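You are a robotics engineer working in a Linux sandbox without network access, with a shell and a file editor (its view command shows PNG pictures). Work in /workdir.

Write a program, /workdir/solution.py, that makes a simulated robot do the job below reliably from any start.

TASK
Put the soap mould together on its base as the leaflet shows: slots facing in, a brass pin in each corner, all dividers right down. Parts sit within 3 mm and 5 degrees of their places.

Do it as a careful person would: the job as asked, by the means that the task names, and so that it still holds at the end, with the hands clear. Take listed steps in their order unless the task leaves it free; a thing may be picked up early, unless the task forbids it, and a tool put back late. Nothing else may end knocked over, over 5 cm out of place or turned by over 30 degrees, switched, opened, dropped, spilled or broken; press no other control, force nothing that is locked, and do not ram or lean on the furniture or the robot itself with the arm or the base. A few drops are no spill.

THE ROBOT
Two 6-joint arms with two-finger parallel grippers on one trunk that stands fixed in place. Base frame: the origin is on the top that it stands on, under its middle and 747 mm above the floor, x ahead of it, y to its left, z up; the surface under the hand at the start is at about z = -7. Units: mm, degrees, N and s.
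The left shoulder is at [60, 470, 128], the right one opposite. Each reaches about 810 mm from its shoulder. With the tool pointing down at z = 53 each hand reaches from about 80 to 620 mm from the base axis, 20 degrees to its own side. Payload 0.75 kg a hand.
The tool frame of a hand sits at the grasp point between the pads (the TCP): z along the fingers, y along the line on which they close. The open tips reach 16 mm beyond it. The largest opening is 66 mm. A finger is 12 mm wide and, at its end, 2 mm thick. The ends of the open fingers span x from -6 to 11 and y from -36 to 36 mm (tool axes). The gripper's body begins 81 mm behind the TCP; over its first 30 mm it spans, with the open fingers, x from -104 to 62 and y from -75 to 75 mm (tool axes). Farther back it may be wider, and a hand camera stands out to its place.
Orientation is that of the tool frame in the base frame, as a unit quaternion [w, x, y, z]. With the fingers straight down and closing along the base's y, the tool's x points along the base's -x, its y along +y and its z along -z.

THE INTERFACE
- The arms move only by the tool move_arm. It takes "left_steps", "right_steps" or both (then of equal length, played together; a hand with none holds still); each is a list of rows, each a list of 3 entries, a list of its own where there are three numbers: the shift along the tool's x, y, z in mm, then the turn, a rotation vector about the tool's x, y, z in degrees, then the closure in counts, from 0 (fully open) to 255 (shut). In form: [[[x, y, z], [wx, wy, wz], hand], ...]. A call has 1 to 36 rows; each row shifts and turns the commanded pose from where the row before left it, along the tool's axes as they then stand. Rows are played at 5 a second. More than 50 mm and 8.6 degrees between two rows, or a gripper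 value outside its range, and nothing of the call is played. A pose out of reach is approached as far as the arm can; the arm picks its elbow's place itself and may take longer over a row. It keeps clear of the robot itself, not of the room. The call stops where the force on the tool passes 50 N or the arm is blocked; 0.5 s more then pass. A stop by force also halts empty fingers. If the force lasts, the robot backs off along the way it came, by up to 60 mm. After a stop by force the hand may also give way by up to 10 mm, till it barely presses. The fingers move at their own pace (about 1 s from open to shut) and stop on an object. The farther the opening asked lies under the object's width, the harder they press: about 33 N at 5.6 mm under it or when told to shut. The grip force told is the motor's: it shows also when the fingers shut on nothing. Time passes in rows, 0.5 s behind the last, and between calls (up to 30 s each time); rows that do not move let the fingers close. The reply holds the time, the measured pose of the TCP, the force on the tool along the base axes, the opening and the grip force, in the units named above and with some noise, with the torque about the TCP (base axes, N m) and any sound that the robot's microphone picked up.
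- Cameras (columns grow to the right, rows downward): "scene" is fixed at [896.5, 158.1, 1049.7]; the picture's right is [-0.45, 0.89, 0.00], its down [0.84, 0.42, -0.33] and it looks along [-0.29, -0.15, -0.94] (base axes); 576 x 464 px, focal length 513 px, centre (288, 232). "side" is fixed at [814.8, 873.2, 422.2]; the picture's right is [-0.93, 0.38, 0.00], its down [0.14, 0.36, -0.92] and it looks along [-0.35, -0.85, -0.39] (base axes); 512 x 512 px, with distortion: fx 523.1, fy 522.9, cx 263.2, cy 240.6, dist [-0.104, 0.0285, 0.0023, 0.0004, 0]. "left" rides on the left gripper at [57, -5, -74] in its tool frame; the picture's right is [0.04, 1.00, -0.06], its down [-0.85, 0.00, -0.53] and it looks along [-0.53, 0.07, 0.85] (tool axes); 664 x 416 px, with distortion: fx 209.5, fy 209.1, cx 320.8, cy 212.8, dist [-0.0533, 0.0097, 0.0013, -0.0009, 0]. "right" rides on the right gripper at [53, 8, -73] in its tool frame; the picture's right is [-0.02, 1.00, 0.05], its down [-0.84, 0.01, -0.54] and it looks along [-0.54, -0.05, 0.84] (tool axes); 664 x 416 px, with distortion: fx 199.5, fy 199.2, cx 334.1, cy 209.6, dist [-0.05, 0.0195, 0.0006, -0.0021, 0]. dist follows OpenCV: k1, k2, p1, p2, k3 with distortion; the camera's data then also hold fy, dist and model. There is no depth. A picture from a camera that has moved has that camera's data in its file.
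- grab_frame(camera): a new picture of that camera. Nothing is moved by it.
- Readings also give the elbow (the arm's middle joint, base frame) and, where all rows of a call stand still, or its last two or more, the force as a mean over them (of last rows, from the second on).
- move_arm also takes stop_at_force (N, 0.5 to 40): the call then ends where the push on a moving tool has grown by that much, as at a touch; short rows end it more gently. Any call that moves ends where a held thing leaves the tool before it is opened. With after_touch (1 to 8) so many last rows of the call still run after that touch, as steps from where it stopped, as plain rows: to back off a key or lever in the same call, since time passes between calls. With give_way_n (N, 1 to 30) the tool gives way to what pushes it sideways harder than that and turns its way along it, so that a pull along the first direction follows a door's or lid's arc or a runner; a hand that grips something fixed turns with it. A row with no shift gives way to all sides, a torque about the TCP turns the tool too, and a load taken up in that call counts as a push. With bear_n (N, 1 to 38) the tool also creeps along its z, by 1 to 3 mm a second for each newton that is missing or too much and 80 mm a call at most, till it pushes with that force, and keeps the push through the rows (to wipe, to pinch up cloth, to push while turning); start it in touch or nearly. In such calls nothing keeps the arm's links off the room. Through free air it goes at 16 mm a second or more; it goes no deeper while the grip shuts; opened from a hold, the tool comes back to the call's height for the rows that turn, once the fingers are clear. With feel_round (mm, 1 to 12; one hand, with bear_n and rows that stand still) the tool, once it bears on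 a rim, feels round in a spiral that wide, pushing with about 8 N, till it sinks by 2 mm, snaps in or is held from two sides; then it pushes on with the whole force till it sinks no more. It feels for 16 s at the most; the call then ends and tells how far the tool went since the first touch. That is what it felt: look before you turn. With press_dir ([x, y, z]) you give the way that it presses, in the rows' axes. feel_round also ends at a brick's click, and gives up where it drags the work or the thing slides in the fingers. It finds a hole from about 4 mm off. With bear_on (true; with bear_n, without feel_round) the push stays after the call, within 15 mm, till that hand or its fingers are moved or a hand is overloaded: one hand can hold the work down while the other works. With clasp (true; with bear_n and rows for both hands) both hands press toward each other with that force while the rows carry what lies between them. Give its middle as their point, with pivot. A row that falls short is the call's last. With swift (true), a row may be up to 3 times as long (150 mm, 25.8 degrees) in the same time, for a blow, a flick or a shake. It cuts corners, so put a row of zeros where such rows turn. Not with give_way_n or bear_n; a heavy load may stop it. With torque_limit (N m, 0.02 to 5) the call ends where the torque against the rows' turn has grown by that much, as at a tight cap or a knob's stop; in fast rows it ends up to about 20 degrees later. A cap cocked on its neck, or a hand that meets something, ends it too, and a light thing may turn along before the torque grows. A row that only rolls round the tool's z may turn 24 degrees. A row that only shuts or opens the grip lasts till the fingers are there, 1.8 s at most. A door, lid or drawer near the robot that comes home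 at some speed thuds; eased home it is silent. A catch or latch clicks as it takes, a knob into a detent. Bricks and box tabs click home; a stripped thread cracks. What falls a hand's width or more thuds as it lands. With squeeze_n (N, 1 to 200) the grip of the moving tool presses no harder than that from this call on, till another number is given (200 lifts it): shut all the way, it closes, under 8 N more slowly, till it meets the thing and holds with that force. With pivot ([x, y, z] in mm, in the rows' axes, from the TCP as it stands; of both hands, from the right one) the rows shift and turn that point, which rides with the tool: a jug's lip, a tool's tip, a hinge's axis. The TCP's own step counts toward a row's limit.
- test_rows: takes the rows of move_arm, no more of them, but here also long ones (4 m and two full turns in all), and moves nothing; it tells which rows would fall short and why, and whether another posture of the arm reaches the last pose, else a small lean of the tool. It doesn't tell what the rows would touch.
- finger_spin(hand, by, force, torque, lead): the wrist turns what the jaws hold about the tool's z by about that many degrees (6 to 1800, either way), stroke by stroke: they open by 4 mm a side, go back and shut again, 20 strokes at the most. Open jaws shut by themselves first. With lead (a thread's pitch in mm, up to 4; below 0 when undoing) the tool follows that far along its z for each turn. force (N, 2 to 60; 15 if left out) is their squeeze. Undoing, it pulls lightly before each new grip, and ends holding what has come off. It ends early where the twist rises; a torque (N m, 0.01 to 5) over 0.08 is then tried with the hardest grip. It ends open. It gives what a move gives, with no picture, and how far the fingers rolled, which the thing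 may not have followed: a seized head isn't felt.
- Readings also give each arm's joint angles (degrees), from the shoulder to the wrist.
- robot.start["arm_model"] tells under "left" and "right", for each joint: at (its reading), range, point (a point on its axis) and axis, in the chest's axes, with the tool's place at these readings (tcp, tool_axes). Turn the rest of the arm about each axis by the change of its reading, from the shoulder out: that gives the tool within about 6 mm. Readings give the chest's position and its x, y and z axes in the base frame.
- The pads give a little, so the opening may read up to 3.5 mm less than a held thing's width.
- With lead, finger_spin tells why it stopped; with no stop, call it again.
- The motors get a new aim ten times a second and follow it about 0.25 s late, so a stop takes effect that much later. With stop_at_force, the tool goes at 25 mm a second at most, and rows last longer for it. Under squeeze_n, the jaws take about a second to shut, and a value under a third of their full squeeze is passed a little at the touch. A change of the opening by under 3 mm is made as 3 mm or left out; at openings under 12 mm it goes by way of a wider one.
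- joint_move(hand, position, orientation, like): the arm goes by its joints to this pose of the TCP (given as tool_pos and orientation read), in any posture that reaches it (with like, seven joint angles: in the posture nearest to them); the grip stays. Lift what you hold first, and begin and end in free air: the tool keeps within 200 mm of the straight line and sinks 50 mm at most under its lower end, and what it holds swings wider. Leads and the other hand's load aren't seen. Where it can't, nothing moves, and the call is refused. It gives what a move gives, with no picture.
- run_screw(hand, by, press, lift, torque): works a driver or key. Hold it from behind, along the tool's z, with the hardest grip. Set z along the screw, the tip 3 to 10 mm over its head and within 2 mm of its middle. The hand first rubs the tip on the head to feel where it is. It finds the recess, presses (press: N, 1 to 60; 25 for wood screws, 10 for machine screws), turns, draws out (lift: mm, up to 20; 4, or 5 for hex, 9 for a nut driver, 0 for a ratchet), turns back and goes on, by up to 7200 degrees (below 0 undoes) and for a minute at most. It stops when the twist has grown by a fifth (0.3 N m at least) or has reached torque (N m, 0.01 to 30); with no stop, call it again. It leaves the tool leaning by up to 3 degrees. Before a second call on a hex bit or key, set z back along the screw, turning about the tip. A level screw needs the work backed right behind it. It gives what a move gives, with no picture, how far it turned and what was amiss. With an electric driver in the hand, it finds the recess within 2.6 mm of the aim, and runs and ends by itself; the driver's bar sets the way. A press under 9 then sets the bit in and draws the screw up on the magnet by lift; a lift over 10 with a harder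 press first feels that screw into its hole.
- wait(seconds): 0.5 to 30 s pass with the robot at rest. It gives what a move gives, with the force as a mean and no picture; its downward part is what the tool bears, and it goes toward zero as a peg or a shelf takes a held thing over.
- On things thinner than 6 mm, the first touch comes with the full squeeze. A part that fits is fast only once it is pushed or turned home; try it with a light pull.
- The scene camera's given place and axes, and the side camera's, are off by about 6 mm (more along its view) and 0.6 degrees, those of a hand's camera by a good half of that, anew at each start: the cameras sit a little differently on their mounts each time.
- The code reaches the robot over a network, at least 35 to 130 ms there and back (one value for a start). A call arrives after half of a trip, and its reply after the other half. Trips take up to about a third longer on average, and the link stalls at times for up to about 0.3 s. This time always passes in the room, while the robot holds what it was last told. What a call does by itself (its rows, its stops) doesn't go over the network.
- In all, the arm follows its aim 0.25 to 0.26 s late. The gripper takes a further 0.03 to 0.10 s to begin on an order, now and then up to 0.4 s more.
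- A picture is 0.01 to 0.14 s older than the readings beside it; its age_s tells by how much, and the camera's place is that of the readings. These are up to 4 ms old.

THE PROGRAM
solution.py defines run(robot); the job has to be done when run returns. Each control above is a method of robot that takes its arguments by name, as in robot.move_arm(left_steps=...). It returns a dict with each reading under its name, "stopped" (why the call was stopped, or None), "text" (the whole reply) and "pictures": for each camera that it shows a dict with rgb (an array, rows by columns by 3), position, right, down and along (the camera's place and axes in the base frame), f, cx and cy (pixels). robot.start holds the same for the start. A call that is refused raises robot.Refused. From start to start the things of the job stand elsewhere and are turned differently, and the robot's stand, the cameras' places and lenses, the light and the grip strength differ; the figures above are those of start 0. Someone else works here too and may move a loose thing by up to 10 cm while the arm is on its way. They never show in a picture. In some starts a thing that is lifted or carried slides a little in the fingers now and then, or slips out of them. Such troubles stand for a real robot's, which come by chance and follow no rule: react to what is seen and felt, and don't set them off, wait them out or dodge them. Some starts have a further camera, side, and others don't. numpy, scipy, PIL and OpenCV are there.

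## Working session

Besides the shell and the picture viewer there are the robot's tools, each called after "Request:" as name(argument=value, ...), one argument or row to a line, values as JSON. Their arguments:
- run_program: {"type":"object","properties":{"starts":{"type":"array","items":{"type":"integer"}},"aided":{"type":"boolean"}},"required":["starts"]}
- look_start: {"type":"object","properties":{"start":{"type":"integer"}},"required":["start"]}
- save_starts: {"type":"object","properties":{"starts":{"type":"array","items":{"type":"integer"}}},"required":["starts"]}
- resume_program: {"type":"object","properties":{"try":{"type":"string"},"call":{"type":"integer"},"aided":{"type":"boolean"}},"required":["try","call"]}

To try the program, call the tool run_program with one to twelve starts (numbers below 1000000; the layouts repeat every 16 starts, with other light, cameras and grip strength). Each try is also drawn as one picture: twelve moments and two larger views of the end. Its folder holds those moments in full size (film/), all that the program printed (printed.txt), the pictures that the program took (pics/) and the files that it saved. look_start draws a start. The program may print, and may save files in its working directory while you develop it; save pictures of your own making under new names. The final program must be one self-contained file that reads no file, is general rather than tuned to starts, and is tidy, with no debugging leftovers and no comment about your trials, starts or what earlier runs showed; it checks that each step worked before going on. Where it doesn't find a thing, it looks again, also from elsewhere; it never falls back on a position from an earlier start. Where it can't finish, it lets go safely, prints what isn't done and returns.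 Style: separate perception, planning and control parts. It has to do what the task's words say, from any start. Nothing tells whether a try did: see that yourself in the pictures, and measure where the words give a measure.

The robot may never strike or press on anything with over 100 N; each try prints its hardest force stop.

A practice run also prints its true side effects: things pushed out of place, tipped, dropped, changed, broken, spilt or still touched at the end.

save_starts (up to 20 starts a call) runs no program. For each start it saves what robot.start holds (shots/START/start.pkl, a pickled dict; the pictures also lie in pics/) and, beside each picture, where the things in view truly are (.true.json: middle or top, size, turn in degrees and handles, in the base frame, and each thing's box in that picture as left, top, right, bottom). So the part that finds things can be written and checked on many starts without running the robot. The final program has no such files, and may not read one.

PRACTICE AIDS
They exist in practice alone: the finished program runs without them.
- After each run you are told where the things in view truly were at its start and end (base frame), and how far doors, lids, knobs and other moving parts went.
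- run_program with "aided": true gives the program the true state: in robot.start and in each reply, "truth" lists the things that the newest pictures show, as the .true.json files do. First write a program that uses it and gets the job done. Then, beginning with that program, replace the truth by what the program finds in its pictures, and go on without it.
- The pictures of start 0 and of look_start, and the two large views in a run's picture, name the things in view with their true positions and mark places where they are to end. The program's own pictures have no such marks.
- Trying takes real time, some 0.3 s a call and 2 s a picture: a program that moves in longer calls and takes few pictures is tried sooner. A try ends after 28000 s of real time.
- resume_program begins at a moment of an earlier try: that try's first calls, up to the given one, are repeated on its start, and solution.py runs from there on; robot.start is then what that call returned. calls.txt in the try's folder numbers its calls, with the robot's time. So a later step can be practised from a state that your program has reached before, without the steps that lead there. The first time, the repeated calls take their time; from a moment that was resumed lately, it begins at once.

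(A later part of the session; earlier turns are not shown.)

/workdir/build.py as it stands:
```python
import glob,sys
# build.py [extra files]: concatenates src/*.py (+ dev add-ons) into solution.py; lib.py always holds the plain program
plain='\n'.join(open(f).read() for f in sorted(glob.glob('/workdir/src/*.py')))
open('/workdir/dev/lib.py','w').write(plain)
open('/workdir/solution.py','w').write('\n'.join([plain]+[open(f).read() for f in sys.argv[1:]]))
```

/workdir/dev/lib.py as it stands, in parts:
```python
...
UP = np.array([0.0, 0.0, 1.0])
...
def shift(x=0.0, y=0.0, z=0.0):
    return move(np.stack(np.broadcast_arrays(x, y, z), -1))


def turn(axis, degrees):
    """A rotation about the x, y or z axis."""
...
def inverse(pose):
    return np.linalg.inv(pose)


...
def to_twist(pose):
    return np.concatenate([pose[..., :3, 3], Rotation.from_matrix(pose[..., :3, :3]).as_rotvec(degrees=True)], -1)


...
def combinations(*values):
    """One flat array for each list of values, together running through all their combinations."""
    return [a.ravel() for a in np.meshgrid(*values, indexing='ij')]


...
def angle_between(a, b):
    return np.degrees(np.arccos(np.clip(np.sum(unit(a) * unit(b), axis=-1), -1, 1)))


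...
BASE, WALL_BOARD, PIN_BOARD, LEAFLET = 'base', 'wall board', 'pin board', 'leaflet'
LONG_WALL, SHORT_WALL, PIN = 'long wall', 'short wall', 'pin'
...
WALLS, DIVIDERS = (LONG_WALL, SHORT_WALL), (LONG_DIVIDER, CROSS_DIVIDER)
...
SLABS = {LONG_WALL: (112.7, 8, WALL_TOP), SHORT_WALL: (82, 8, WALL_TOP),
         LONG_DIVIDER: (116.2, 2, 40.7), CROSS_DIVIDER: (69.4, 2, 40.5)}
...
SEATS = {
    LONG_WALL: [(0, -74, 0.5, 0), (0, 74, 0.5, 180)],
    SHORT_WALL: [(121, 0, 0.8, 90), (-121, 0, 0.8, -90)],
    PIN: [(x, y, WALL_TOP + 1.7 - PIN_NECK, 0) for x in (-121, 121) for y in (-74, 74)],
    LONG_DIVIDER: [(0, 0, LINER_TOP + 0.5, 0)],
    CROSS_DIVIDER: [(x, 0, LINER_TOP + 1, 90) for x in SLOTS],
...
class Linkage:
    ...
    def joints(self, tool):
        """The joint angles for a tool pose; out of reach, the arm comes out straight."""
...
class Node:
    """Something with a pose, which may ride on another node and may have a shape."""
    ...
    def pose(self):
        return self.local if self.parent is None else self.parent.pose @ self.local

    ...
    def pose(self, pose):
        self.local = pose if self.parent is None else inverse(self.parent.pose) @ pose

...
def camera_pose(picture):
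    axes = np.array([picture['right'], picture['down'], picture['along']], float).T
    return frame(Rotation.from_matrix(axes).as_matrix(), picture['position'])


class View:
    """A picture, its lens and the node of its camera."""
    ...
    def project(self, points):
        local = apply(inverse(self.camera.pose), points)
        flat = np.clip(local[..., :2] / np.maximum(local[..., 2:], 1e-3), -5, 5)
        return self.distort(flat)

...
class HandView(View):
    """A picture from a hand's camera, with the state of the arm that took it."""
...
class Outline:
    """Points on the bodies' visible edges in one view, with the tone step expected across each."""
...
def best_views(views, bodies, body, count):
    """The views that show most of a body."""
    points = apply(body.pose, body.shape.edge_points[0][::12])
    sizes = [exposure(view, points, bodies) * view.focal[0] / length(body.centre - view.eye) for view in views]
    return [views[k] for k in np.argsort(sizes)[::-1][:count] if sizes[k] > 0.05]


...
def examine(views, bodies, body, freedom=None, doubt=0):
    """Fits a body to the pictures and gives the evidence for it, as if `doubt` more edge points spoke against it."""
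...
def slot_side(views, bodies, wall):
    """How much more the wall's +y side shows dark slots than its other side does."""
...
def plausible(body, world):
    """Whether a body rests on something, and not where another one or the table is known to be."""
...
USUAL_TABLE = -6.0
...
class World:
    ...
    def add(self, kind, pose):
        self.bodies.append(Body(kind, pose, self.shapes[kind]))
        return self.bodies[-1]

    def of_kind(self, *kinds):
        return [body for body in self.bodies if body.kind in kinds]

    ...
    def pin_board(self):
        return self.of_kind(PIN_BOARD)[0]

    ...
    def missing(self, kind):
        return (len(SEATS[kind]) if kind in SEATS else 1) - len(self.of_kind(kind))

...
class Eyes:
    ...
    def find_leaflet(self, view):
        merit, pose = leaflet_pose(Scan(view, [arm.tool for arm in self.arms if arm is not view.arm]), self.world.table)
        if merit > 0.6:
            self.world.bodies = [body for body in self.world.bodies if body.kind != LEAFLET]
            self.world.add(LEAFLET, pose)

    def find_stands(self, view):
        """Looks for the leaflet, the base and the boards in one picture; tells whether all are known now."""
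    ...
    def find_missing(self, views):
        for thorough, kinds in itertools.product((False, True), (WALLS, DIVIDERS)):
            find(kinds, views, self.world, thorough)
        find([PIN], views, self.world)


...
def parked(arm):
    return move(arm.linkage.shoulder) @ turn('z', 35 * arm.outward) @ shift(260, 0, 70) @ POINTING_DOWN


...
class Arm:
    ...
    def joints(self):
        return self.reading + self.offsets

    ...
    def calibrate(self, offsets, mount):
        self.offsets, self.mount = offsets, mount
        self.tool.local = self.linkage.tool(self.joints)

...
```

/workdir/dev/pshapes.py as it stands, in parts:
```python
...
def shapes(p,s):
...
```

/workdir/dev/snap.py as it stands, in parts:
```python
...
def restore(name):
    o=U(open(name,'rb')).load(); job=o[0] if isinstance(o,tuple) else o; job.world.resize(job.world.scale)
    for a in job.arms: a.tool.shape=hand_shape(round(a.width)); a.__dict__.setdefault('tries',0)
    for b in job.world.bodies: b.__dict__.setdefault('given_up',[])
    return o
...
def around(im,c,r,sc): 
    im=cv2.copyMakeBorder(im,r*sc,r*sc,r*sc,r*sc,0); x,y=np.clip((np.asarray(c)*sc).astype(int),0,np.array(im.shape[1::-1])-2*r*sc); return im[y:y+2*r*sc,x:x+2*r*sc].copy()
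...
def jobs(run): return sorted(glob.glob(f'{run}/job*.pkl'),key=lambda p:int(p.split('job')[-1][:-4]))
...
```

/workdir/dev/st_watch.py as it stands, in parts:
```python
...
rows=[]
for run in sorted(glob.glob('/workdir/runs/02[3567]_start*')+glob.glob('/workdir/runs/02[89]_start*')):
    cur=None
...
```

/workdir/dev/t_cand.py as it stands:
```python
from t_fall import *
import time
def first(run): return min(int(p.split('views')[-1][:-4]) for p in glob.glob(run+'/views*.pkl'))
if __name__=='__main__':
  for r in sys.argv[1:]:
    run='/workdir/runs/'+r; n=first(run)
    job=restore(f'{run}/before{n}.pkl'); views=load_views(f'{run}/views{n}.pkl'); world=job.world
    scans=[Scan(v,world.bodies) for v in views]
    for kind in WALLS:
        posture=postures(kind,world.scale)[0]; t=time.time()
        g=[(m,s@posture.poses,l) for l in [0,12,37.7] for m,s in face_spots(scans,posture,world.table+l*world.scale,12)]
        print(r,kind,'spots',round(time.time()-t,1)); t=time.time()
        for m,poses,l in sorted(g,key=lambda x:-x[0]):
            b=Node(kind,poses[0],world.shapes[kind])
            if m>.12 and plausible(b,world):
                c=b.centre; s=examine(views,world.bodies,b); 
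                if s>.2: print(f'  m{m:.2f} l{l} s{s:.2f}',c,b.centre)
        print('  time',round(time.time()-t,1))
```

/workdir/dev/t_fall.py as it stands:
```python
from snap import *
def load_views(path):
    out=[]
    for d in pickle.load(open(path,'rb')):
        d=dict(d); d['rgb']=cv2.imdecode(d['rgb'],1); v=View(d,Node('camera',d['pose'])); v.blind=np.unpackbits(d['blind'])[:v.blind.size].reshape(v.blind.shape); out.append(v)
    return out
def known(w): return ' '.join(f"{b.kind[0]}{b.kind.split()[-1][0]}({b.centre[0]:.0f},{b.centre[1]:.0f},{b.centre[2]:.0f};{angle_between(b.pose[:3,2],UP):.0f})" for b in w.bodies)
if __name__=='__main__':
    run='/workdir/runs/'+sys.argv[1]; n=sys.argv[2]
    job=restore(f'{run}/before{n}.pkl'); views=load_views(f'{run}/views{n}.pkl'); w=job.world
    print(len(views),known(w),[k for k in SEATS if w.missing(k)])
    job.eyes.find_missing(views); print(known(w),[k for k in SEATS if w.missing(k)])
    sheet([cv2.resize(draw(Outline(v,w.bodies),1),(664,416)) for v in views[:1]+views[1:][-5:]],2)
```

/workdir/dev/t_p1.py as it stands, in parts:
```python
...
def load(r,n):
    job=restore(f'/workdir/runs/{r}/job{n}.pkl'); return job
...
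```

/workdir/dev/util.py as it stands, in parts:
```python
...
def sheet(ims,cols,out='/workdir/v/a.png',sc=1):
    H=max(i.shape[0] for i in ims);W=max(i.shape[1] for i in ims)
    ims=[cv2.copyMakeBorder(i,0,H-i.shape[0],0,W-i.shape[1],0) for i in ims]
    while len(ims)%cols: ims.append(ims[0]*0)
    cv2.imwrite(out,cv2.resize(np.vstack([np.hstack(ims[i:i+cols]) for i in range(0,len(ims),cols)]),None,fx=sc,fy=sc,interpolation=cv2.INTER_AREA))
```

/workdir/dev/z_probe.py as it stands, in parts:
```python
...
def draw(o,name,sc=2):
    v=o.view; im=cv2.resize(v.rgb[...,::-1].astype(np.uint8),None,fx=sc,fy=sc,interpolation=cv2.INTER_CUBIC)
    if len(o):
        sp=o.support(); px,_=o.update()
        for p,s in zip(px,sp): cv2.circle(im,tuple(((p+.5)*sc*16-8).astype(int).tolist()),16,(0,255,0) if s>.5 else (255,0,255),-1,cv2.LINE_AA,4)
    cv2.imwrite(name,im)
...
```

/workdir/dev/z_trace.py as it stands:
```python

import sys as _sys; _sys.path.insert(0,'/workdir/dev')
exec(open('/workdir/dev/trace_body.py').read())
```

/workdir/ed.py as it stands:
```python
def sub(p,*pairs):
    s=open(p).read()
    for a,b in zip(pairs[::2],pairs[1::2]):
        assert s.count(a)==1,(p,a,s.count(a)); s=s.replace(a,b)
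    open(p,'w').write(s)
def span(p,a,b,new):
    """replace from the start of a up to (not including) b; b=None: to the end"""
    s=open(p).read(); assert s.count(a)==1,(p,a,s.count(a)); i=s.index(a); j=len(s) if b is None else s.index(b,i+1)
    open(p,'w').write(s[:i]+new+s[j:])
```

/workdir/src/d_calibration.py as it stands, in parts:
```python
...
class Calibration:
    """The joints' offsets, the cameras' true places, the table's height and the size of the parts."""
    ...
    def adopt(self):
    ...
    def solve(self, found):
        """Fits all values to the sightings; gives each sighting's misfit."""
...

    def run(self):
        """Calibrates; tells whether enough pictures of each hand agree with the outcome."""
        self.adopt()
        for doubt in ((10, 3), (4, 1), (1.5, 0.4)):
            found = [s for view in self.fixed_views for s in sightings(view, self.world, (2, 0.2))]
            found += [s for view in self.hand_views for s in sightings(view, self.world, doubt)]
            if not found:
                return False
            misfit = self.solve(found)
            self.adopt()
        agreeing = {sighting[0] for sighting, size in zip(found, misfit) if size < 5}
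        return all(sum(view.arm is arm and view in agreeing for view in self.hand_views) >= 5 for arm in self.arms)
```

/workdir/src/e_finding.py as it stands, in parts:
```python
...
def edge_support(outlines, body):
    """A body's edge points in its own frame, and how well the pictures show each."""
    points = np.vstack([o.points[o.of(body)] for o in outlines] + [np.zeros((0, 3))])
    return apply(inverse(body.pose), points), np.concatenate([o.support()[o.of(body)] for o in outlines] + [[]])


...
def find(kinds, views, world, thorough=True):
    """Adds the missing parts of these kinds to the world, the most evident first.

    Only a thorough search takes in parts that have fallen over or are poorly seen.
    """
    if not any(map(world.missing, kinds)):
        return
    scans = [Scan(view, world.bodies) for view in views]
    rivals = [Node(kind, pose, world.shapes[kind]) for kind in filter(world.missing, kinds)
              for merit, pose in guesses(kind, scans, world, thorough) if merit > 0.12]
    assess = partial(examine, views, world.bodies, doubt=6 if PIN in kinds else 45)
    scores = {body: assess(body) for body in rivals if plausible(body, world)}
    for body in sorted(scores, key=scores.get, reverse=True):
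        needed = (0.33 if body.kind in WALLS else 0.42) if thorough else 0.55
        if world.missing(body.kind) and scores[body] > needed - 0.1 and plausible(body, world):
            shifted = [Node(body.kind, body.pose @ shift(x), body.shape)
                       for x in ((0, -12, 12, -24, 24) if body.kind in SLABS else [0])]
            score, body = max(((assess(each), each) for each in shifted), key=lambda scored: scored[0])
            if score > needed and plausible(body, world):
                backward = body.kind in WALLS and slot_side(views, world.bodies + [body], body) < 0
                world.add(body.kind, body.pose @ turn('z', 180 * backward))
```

```bash
cd /workdir; export OMP_NUM_THREADS=1 OPENBLAS_NUM_THREADS=1; cat > dev/t_lw.py <<'E'
from t_cand import *
run='/workdir/runs/027_start57'; n=first(run); views=load_views(f'{run}/views{n}.pkl')
w=restore(f'{run}/before{n}.pkl').world; later=restore(jobs(run)[2]).world
for b in later.of_kind(*SLABS)[:-1]: w.add(b.kind,b.pose)
ims=[]
for yaw in (173,-7):
  for x in (0,12):
    b=Node(LONG_WALL,shift(428.5,-348.8,w.table+12*w.scale)@turn('z',yaw)@shift(x),w.shapes[LONG_WALL])
    e=examine(views,w.bodies,b); print(yaw,round(e,2),b.centre,angle_between(b.pose[:3,2],UP),plausible(b,w),slot_side(views,w.bodies+[b],b))
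  for v in best_views(views,w.bodies,b,4): ims.append(around(draw(Outline(v,w.bodies+[b],[b],3),2),v.project(b.centre),95,2))
sheet(ims,4)
E
python dev/t_lw.py
```

```text
173 0.49 [ 427.6 -347.7   23.6] 0.12657629824443897 True -0.5548907986846784
173 0.39 [ 417.0 -347.1   23.5] 1.5843131755000681 True 0.09228064696255732
-7 0.66 [ 427.8 -347.6   24.3] 0.19753827008304764 True 0.5707439057289203
-7 0.48 [ 432.5 -348.3   23.5] 0.3782787265053106 True 0.48816198615986084
```

View /workdir/v/a.png

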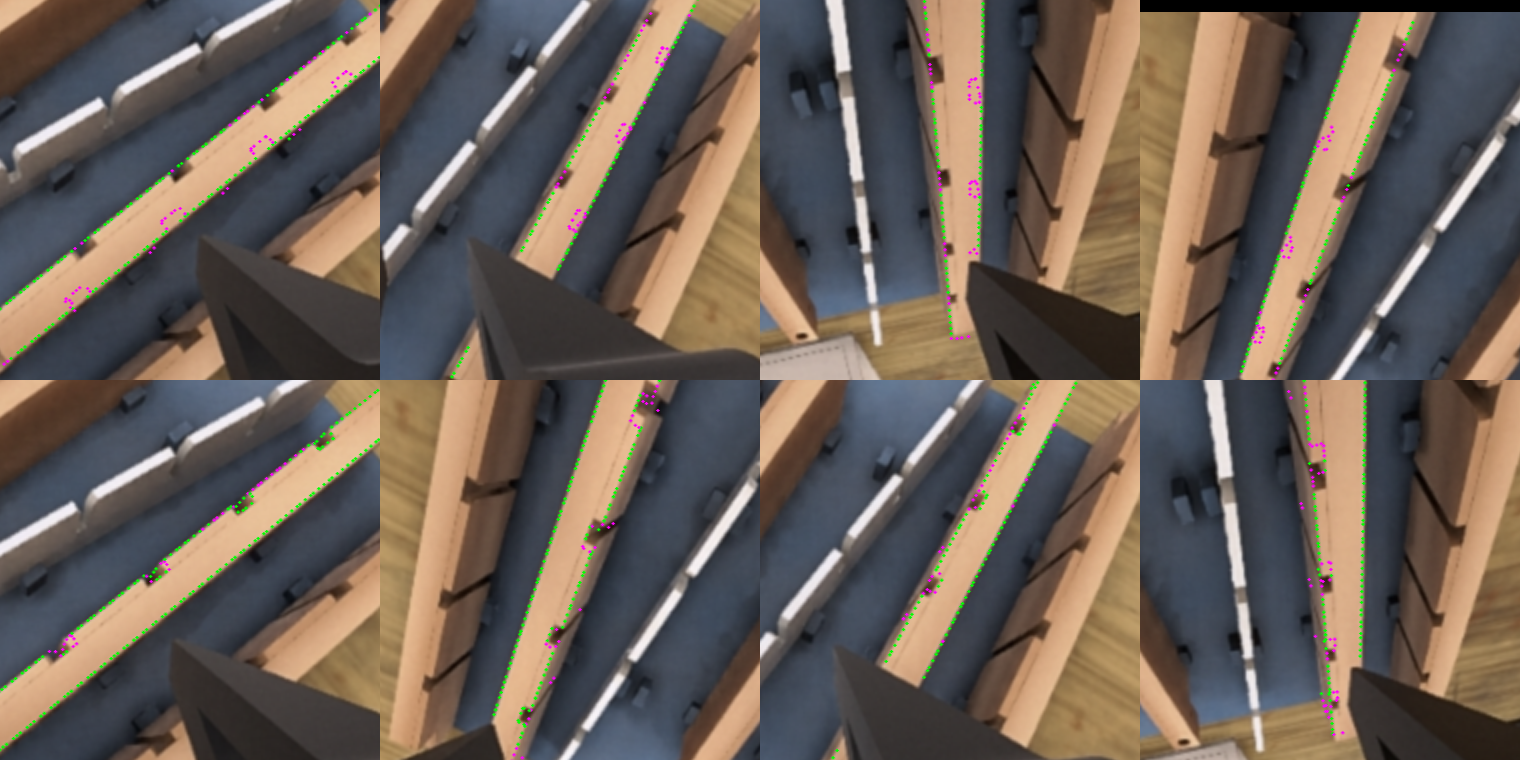

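```bash
cd /workdir; export OMP_NUM_THREADS=1 OPENBLAS_NUM_THREADS=1; python - <<'E'
from ed import *
span('src/e_finding.py','            shifted = [Node(body.kind','                backward =','''            x, flip = combinations((0, -12, 12, -24, 24)[:5 if body.kind in SLABS else 1],
                                   (0, 180)[:2 if body.kind in WALLS else 1])
            nearby = [Node(body.kind, pose, body.shape) for pose in body.pose @ shift(x) @ turn('z', flip)]
            scores |= {each: assess(each) * plausible(each, world) for each in nearby}
            body = max(nearby, key=scores.get)
            if scores[body] > needed:
''')
E
tail -22 src/e_finding.py; python build.py dev/z_trace.py; cat > dev/t_way.py <<'E'
from t_cand import *
for run in sorted(glob.glob('/workdir/runs/02[3567]_start*')):
    if not glob.glob(run+'/views*.pkl') or run[-11:] in('026_start38','026_start42'): continue
    n=first(run); views=load_views(f'{run}/views{n}.pkl'); w=restore(f'{run}/before{n}.pkl').world; board=w.pin_board; out=[]
    for a in (0,180):
        board.pose=board.pose@turn('z',a)
        p,s=edge_support([Outline(v,w.bodies,[board]) for v in views[1:]],board)
        out+=[s.mean(),s[p[:,2]>20].mean()]
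    print(run[-11:],np.array(out)*100,end=' | ',flush=True)
E
python dev/t_way.py
```

```text
    """Adds the missing parts of these kinds to the world, the most evident first.

    Only a thorough search takes in parts that have fallen over or are poorly seen.
    """
    if not any(map(world.missing, kinds)):
        return
    scans = [Scan(view, world.bodies) for view in views]
    rivals = [Node(kind, pose, world.shapes[kind]) for kind in filter(world.missing, kinds)
              for merit, pose in guesses(kind, scans, world, thorough) if merit > 0.12]
    assess = partial(examine, views, world.bodies, doubt=6 if PIN in kinds else 45)
    scores = {body: assess(body) for body in rivals if plausible(body, world)}
    for body in sorted(scores, key=scores.get, reverse=True):
        needed = (0.33 if body.kind in WALLS else 0.42) if thorough else 0.55
        if world.missing(body.kind) and scores[body] > needed - 0.1 and plausible(body, world):
            x, flip = combinations((0, -12, 12, -24, 24)[:5 if body.kind in SLABS else 1],
                                   (0, 180)[:2 if body.kind in WALLS else 1])
            nearby = [Node(body.kind, pose, body.shape) for pose in body.pose @ shift(x) @ turn('z', flip)]
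            scores |= {each: assess(each) * plausible(each, world) for each in nearby}
            body = max(nearby, key=scores.get)
            if scores[body] > needed:
                backward = body.kind in WALLS and slot_side(views, world.bodies + [body], body) < 0
                world.add(body.kind, body.pose @ turn('z', 180 * backward))
023_start16 [70.1 77.8 34.1  6.0] | 023_start17 [67.7 83.4 31.3  4.4] | 023_start18 [62.4 82.4 34.8 10.7] | 023_start20 [67.4 75.2 32.5  2.5] | 023_start21 [65.3 75.6 34.1  2.1] | 023_start22 [75.2 78.6 36.1  1.3] | 023_start25 [59.2 74.4 25.8  5.3] | 023_start26 [62.9 81.6 27.8  2.4] | 025_start33 [67.8 80.0 36.1  4.7] | 025_start35 [65.4 84.3 33.9  8.6] | 025_start39 [62.2 73.1 35.3  1.9] | 025_start40 [64.7 80.4 35.1  5.2] | 025_start43 [63.0 77.8 32.7  5.4] | 025_start44 [59.7 79.9 25.0  3.8] | 025_start47 [65.4 77.9 34.5  4.4] | 025_start62 [59.5 77.2 36.7 13.1] | 026_start32 [70.0 76.0 34.0  3.1] | 026_start34 [56.8 78.9 28.1 14.2] | 026_start37 [63.4 78.8 34.9  4.0] | 026_start41 [63.6 83.4 30.5  3.2] | 026_start45 [61.3 73.7 36.5  2.9] | 026_start59 [61.1 73.4 35.1  6.4] | 027_start48 [66.6 75.9 35.6  1.8] | 027_start50 [62.7 81.2 33.1  3.0] | 027_start53 [60.7 82.8 30.8  2.9] | 027_start54 [66.8 79.9 30.8  6.6] | 027_start57 [64.2 81.2 33.9  2.9] | 027_start58 [68.1 79.7 36.7  4.9] | 027_start61 [58.2 72.4 29.2  5.1] | 027_start75 [27.1 14.1 41.1 25.6] | 
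```

```bash
cd /workdir; export OMP_NUM_THREADS=1 OPENBLAS_NUM_THREADS=1; python - <<'E'
from ed import *
sub('src/d_calibration.py','''    def run(self):
        """Calibrates;''','''    def turn_board(self):
        """Turns the pin board round if the hands' pictures show its block at the other end."""
        board, stands = self.world.pin_board, self.world.stands
        ways = [Node(PIN_BOARD, pose, board.shape) for pose in board.pose @ turn('z', [0, 180])]
        kept, turned = (examine(self.hand_views, [body for body in stands if body is not board], way) for way in ways)
        if turned > kept:
            self.values[12 + self.expected.size + 3 * stands.index(board) + 2] += 180
            self.adopt()

    def run(self):
        """Calibrates;''',
'''            misfit = self.solve(found)
            self.adopt()
''','''            misfit = self.solve(found)
            self.adopt()
            self.turn_board()
''')
E
python build.py dev/z_trace.py; cat > dev/t_cal2.py <<'E'
# whole survey offline from a run's pictures; optional FLIP=1 starts with the pin board reversed
from t_cand import *
for r in sys.argv[1:]:
    run='/workdir/runs/'+r; n=first(run); job=restore(f'{run}/before{n}.pkl'); w=job.world; e=job.eyes; t=time.time()
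    old=[a.offsets for a in job.arms]; oldb=w.pin_board.pose
    w.table,w.bodies=USUAL_TABLE,[]; fs=sorted(glob.glob(run+'/pics/*.png'),key=lambda f:int(os.path.basename(f).split('_')[0])); fs=[f for f in fs if 0<int(os.path.basename(f).split('_')[0])<=n+1]
    e.overhead.pose=camera_pose(pic(fs[0]))
    for a in job.arms: a.reading=a.linkage.joints(parked(a)); a.calibrate(np.zeros(6),a.given_mount)
    assert e.find_stands(View(pic(fs[0]),e.overhead))
    if os.environ.get('FLIP'):
        b=w.pin_board; b.pose=b.pose@turn('z',180); examine([View(pic(fs[0]),e.overhead)],[x for x in w.bodies if x is not b],b)
    views=[]
    for f in [f for f in fs if 'scene' not in f][-18:]:
        a=job.arms['right' in f]; d=pic(f); a.reading=a.linkage.joints(camera_pose(d)@inverse(a.given_mount)); a.width=(66,66,20)[len(views)%3]; views.append(HandView(d,a))
    scene=View(pic([f for f in fs if 'scene' in f][-1]),e.overhead)
    ex=lib.examine; log=[]
    lib.examine=lambda *a,**k:(log.append(ex(*a,**k)),log[-1])[1]
    ok=Calibration(w,job.arms,[scene],views).run(); lib.examine=ex
    print(r,ok,np.array(log)*100,'board change',to_twist(inverse(oldb)@w.pin_board.pose),'offsets',[round(float(np.abs(a.offsets-o).max()),1) for a,o in zip(job.arms,old)],round(time.time()-t),flush=True)
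    if os.environ.get('FIND'): e.find_leaflet(scene); e.find_missing([scene]+views); print('  ',known(w),[k for k in SEATS if w.missing(k)],round(time.time()-t))
E
(FLIP=1 python dev/t_cal2.py 027_start48 027_start50 027_start54 027_start61 026_start34 025_start62 025_start44 > /tmp/c2.txt 2>&1 &) ; FIND=1 python dev/t_cal2.py 027_start75 027_start57; sleep 20; cat /tmp/c2.txt
```

```text
027_start75 False [16.5 42.9 48.8 18.2 49.2 18.2] board change [  -0.6    1.4    0.0   -0.0   -0.0 -179.9] offsets [0.3, 0.2] 12
   bb(499,-71,20;0) pb(537,210,20;0) wb(503,-359,6;0) ll(222,-81,132;0) sw(497,-314,33;0) lw(511,-451,34;2) sw(492,-270,33;1) lw(506,-405,35;0) cd(485,216,40;0) cd(442,220,40;0) ld(494,-374,32;0) cd(528,212,40;0) cd(550,221,40;0) pp(626,281,43;78) pp(631,224,45;6) pp(625,178,45;3) ['pin'] 58
027_start57 False [58.0 22.4 56.6 22.5 58.4 22.6] board change [-0.2  0.8  0.7  0.0  0.0  0.0] offsets [0.1, 0.5] 11
   bb(443,0,15;0) pb(513,291,15;0) wb(432,-298,1;0) ll(202,-33,127;0) sw(443,-206,27;1) sw(438,-252,25;1) lw(428,-392,25;2) cd(412,338,35;0) cd(448,326,35;0) cd(504,293,35;0) cd(546,282,35;0) ld(486,-5,28;89) pp(596,244,40;2) pp(619,337,40;1) pp(654,230,0;85) pp(581,290,13;83) ['long wall'] 100
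027_start48 False [17.5 56.2 56.6 20.9 56.7 21.1] board change [ 0.4  0.6 -0.0  0.0  0.0  0.1] offsets [0.1, 0.3] 11
027_start50 False [22.0 53.4 56.9 22.0 56.2 22.1] board change [ 0.3  1.4 -0.8  0.0  0.0  0.2] offsets [0.2, 0.7] 11
027_start54 False [18.7 23.8 57.2 23.8 57.5 23.7] board change [-0.7  0.1 -0.8  0.0  0.0 -0.1] offsets [0.1, 0.5] 12
027_start61 False [16.8 45.3 46.7 21.3 47.1 21.6] board change [-0.5  0.5  2.1  0.0  0.0  0.0] offsets [0.1, 0.6] 10
026_start34 False [18.0 42.3 43.9 18.1 43.3 18.1] board change [ 0.6 -0.7 -0.6  0.0  0.0 -0.1] offsets [0.1, 0.1] 11
025_start62 False [28.2 49.0 48.2 29.4 48.2 28.6] board change [-0.4  0.2  0.1  0.0  0.0  0.0] offsets [0.1, 0.2] 10
025_start44 True [18.5 53.9 53.2 19.1 53.5 19.0] board change [-0.1  0.1 -0.2  0.0  0.0  0.0] offsets [0.1, 0.2] 11
```

```bash
cd /workdir; export OMP_NUM_THREADS=1 OPENBLAS_NUM_THREADS=1; cat runs/027_start57/pics/01*_left.json | head -c 500; echo; grep -n 'joints.pkl' -B3 -A3 dev/trace_body.py | cut -c1-200 | head -30; python - <<'E'
import pickle
j=pickle.load(open('/workdir/runs/027_start57/joints.pkl','rb')); print(type(j),len(j),j[8] if isinstance(j,list) else list(j)[:3])
E
```

```text
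{"position": [455.0, 333.3, 241.6], "right": [0.3409, 0.9401, -0.0018], "down": [0.7526, -0.2718, 0.5998], "along": [0.5633, -0.2058, -0.8002], "f": 263.8, "cx": 348.2, "cy": 204.4, "fy": 263.9, "dist": [-0.0487, -0.0006, 0.0001, 0.0005, 0], "model": "radial", "age_s": 0.046}{"position": [366.0, 364.3, 188.7], "right": [0.432, -0.6892, 0.5817], "down": [-0.8339, -0.5509, -0.0334], "along": [0.3435, -0.4707, -0.8127], "f": 263.8, "cx": 348.2, "cy": 204.4, "fy": 263.9, "dist": [-0.0487, -0.0006, 0
119-    t=time.process_time(); _S['robot']=_Robot(robot)
120-    try: _run0(_S['robot'])
121-    except Exception: _log(traceback.format_exc()); print('CRASH',traceback.format_exc()[-300:])
122:    w=_S['job'].world; pickle.dump(_J,open('joints.pkl','wb'))
123-    if w.of_kind(BASE): _log('END cpu',round(time.process_time()-t),_fits(w.seats))
<class 'list'> 431 ('left', 16, 0, 5, '', array([-44.28454053,  40.77596224,  39.94713235, -10.10819124,
        91.86089876, 155.77634863]), array([-1.,  1., -1.,  1.,  1.,  1.]), array([-0.05584086, -0.00526657, -0.06485294,  0.15334503,  0.00996483,
       -0.2077003 ]), array([-44.45573364,  41.24924559,  39.22374203, -10.20370095,
        92.42240608, 155.97951496]), array([-1.,  1., -1.,  1.,  1.,  1.]), array([-44.6615745 ,  40.69888792,  38.32711542,  -9.94800193,
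        92.59268689, 155.97181467]), array([-44.4019091 ,  41.22561571,  38.71742723, -10.00612799,
        92.37278345, 155.77698747]))
```

```bash
cd /workdir; export OMP_NUM_THREADS=1 OPENBLAS_NUM_THREADS=1; head -3 runs/027_start57/log.txt | cut -c1-300; sed -e 's/^    ok=Calibration(w,job.arms,\[scene\],views).run(); lib.examine=ex/    C=Calibration(w,job.arms,[scene],views); so=C.solve\n    def solve(found):\n        m=so(found); print("   ",len(found)," ".join(f"{views.index(s[0]) if s[0] in views else -1}:{x:.0f}" for s,x in zip(found,m))); return m\n    C.solve=solve; ok=C.run(); lib.examine=ex; print([os.path.basename(f)[:5] for f in fs],len(views))/' dev/t_cal2.py > dev/t_cal3.py; python dev/t_cal3.py 027_start57
```

```text
   0     0 SURVEY
  48   122  FIND_MISSING 
  48   122  o001 missing ['long wall']
    26 -1:1 -1:1 -1:1 0:1 0:1 1:1 1:1 2:1 3:1 3:1 4:1 4:1 4:1 5:7 6:3 6:1 6:1 7:1 7:1 8:3 8:1 9:3 9:8 10:2 11:6 12:2
    26 -1:1 -1:1 -1:1 0:1 0:1 1:1 1:1 2:1 3:1 3:1 4:2 4:0 4:1 5:1 6:2 6:1 6:1 7:1 7:1 8:3 8:1 9:3 9:4 10:2 11:4 12:2
    27 -1:1 -1:1 -1:1 0:1 0:1 1:1 1:1 2:1 2:1 3:1 3:1 4:2 4:1 4:1 5:1 6:3 6:1 6:1 7:1 7:1 8:3 8:1 9:3 9:4 10:2 11:4 12:2
['005_s', '006_s', '009_l', '013_l', '016_l', '018_l', '022_l', '025_l', '028_l', '031_l', '034_l', '038_r', '041_r', '044_r', '048_r'] 13
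027_start57 False [58.0 22.4 56.6 22.5 58.4 22.6] board change [-0.2  0.8  0.7  0.0  0.0  0.0] offsets [0.1, 0.5] 11
```

```bash
cd /workdir; export OMP_NUM_THREADS=1 OPENBLAS_NUM_THREADS=1; sed -i "s/<=n+1\]/][:21]/" dev/t_cal2.py; (FIND=1 python dev/t_cal2.py 027_start57 027_start54 025_start39 > /tmp/c2.txt 2>&1 &) ; FIND=1 python dev/t_cal2.py 027_start75 026_start59 026_start41; sleep 30; cat /tmp/c2.txt
```

```text
027_start75 True [16.7 43.3 47.0 18.1 46.7 18.2] board change [  -1.2    0.3    0.9   -0.0   -0.0 -179.8] offsets [0.2, 0.1] 13
   bb(500,-69,20;0) pb(538,211,20;0) wb(503,-358,7;0) ll(223,-82,133;0) sw(497,-313,35;0) sw(492,-268,34;1) lw(511,-449,36;1) lw(506,-404,36;0) cd(485,217,41;0) cd(528,213,40;0) ld(494,-373,34;0) cd(551,222,41;0) cd(443,223,41;0) pp(626,282,44;78) pp(626,180,46;3) pp(631,225,46;7) pp(647,101,5;85) [] 68
026_start59 True [49.9 21.5 49.6 23.4 49.7 23.5] board change [-0.0  0.0 -0.3  0.0  0.0 -0.0] offsets [0.1, 0.1] 13
   bb(499,-69,22;0) pb(537,211,22;0) wb(502,-358,9;0) ll(219,-90,135;0) sw(496,-314,36;0) sw(491,-268,36;1) lw(506,-404,37;0) lw(511,-449,37;1) ld(494,-372,35;1) cd(485,217,43;0) cd(442,221,42;0) cd(527,212,43;1) cd(550,221,43;1) pp(625,178,48;1) pp(632,103,16;95) pp(616,267,21;83) pp(632,222,49;2) [] 68
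026_start41 True [52.5 17.3 52.4 17.8 52.3 17.6] board change [-0.9 -0.2 -0.8  0.0  0.0 -0.0] offsets [0.1, 0.2] 12
   bb(442,-2,14;0) pb(512,290,14;0) wb(430,-300,0;0) ll(204,-27,126;0) lw(428,-394,25;1) sw(442,-210,27;1) sw(437,-255,25;1) cd(411,337,36;1) cd(447,325,35;0) cd(503,292,35;0) ld(432,-306,22;3) cd(545,280,35;0) lw(426,-347,25;0) pp(697,214,0;83) pp(621,335,41;7) pp(585,285,13;87) pp(595,242,40;2) [] 100
027_start57 True [57.5 22.5 57.0 22.3 57.4 22.4] board change [-0.2 -0.1 -0.0  0.0  0.0 -0.0] offsets [0.0, 0.1] 14
   bb(443,-1,14;0) pb(513,290,14;0) wb(433,-300,0;0) ll(200,-32,126;0) sw(444,-209,27;1) sw(439,-255,26;1) lw(430,-395,24;0) lw(428,-348,25;0) cd(505,292,34;0) cd(448,325,34;0) ld(435,-307,23;1) cd(412,337,35;1) cd(547,281,34;0) pp(596,243,39;2) pp(620,336,39;1) pp(654,230,-0;85) pp(581,288,12;80) [] 68
027_start54 True [57.1 23.5 57.2 23.7 56.9 24.1] board change [-0.7 -0.1  0.2  0.0  0.0  0.0] offsets [0.1, 0.0] 13
   bb(506,-56,12;0) pb(532,238,12;0) wb(454,-365,-2;0) ll(180,-48,123;0) sw(477,-272,28;1) sw(467,-319,27;0) lw(445,-414,27;0) lw(432,-462,26;0) cd(567,231,34;0) cd(477,248,34;0) cd(419,261,34;0) ld(455,-366,25;0) cd(504,247,34;0) pp(640,394,-3;83) pp(631,244,39;1) pp(640,114,-3;82) pp(622,195,40;1) [] 69
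025_start39 True [51.5 21.7 51.7 21.9 52.1 22.0] board change [-0.2 -0.2  0.1  0.0  0.0 -0.0] offsets [0.1, 0.2] 12
   bb(527,68,18;0) pb(426,339,18;0) wb(570,-221,4;0) ll(221,26,129;0) lw(570,-268,32;0) sw(568,-126,32;0) sw(569,-173,32;1) cd(393,322,39;1) ld(554,-217,30;0) cd(311,320,39;0) cd(432,332,39;0) cd(476,342,39;0) lw(571,-316,32;0) pp(584,236,4;84) pp(486,399,17;86) pp(524,332,45;1) ['pin'] 101
```

```bash
cd /workdir; pgrep -f dev/t_ ; : > dev/resume.txt; grep -n 'resume.txt' dev/trace_body.py | cut -c1-200; python build.py dev/z_trace.py; awk 'length>120{print FILENAME": "FNR}' src/*.py; free -m | head -2; df -h /workdir | tail -1
```

```text
114:        name=open('/workdir/dev/resume.txt').read().strip(); o=_restore(name); self.__dict__.update((o[0] if isinstance(o,tuple) else o).__dict__); self.transfers={k:Transfers(k,self.world,self.ar
               total        used        free      shared  buff/cache   available
Mem:            3984         399        3401          13         453        3585
/dev/vda        252G   12G   70G  14% /
```

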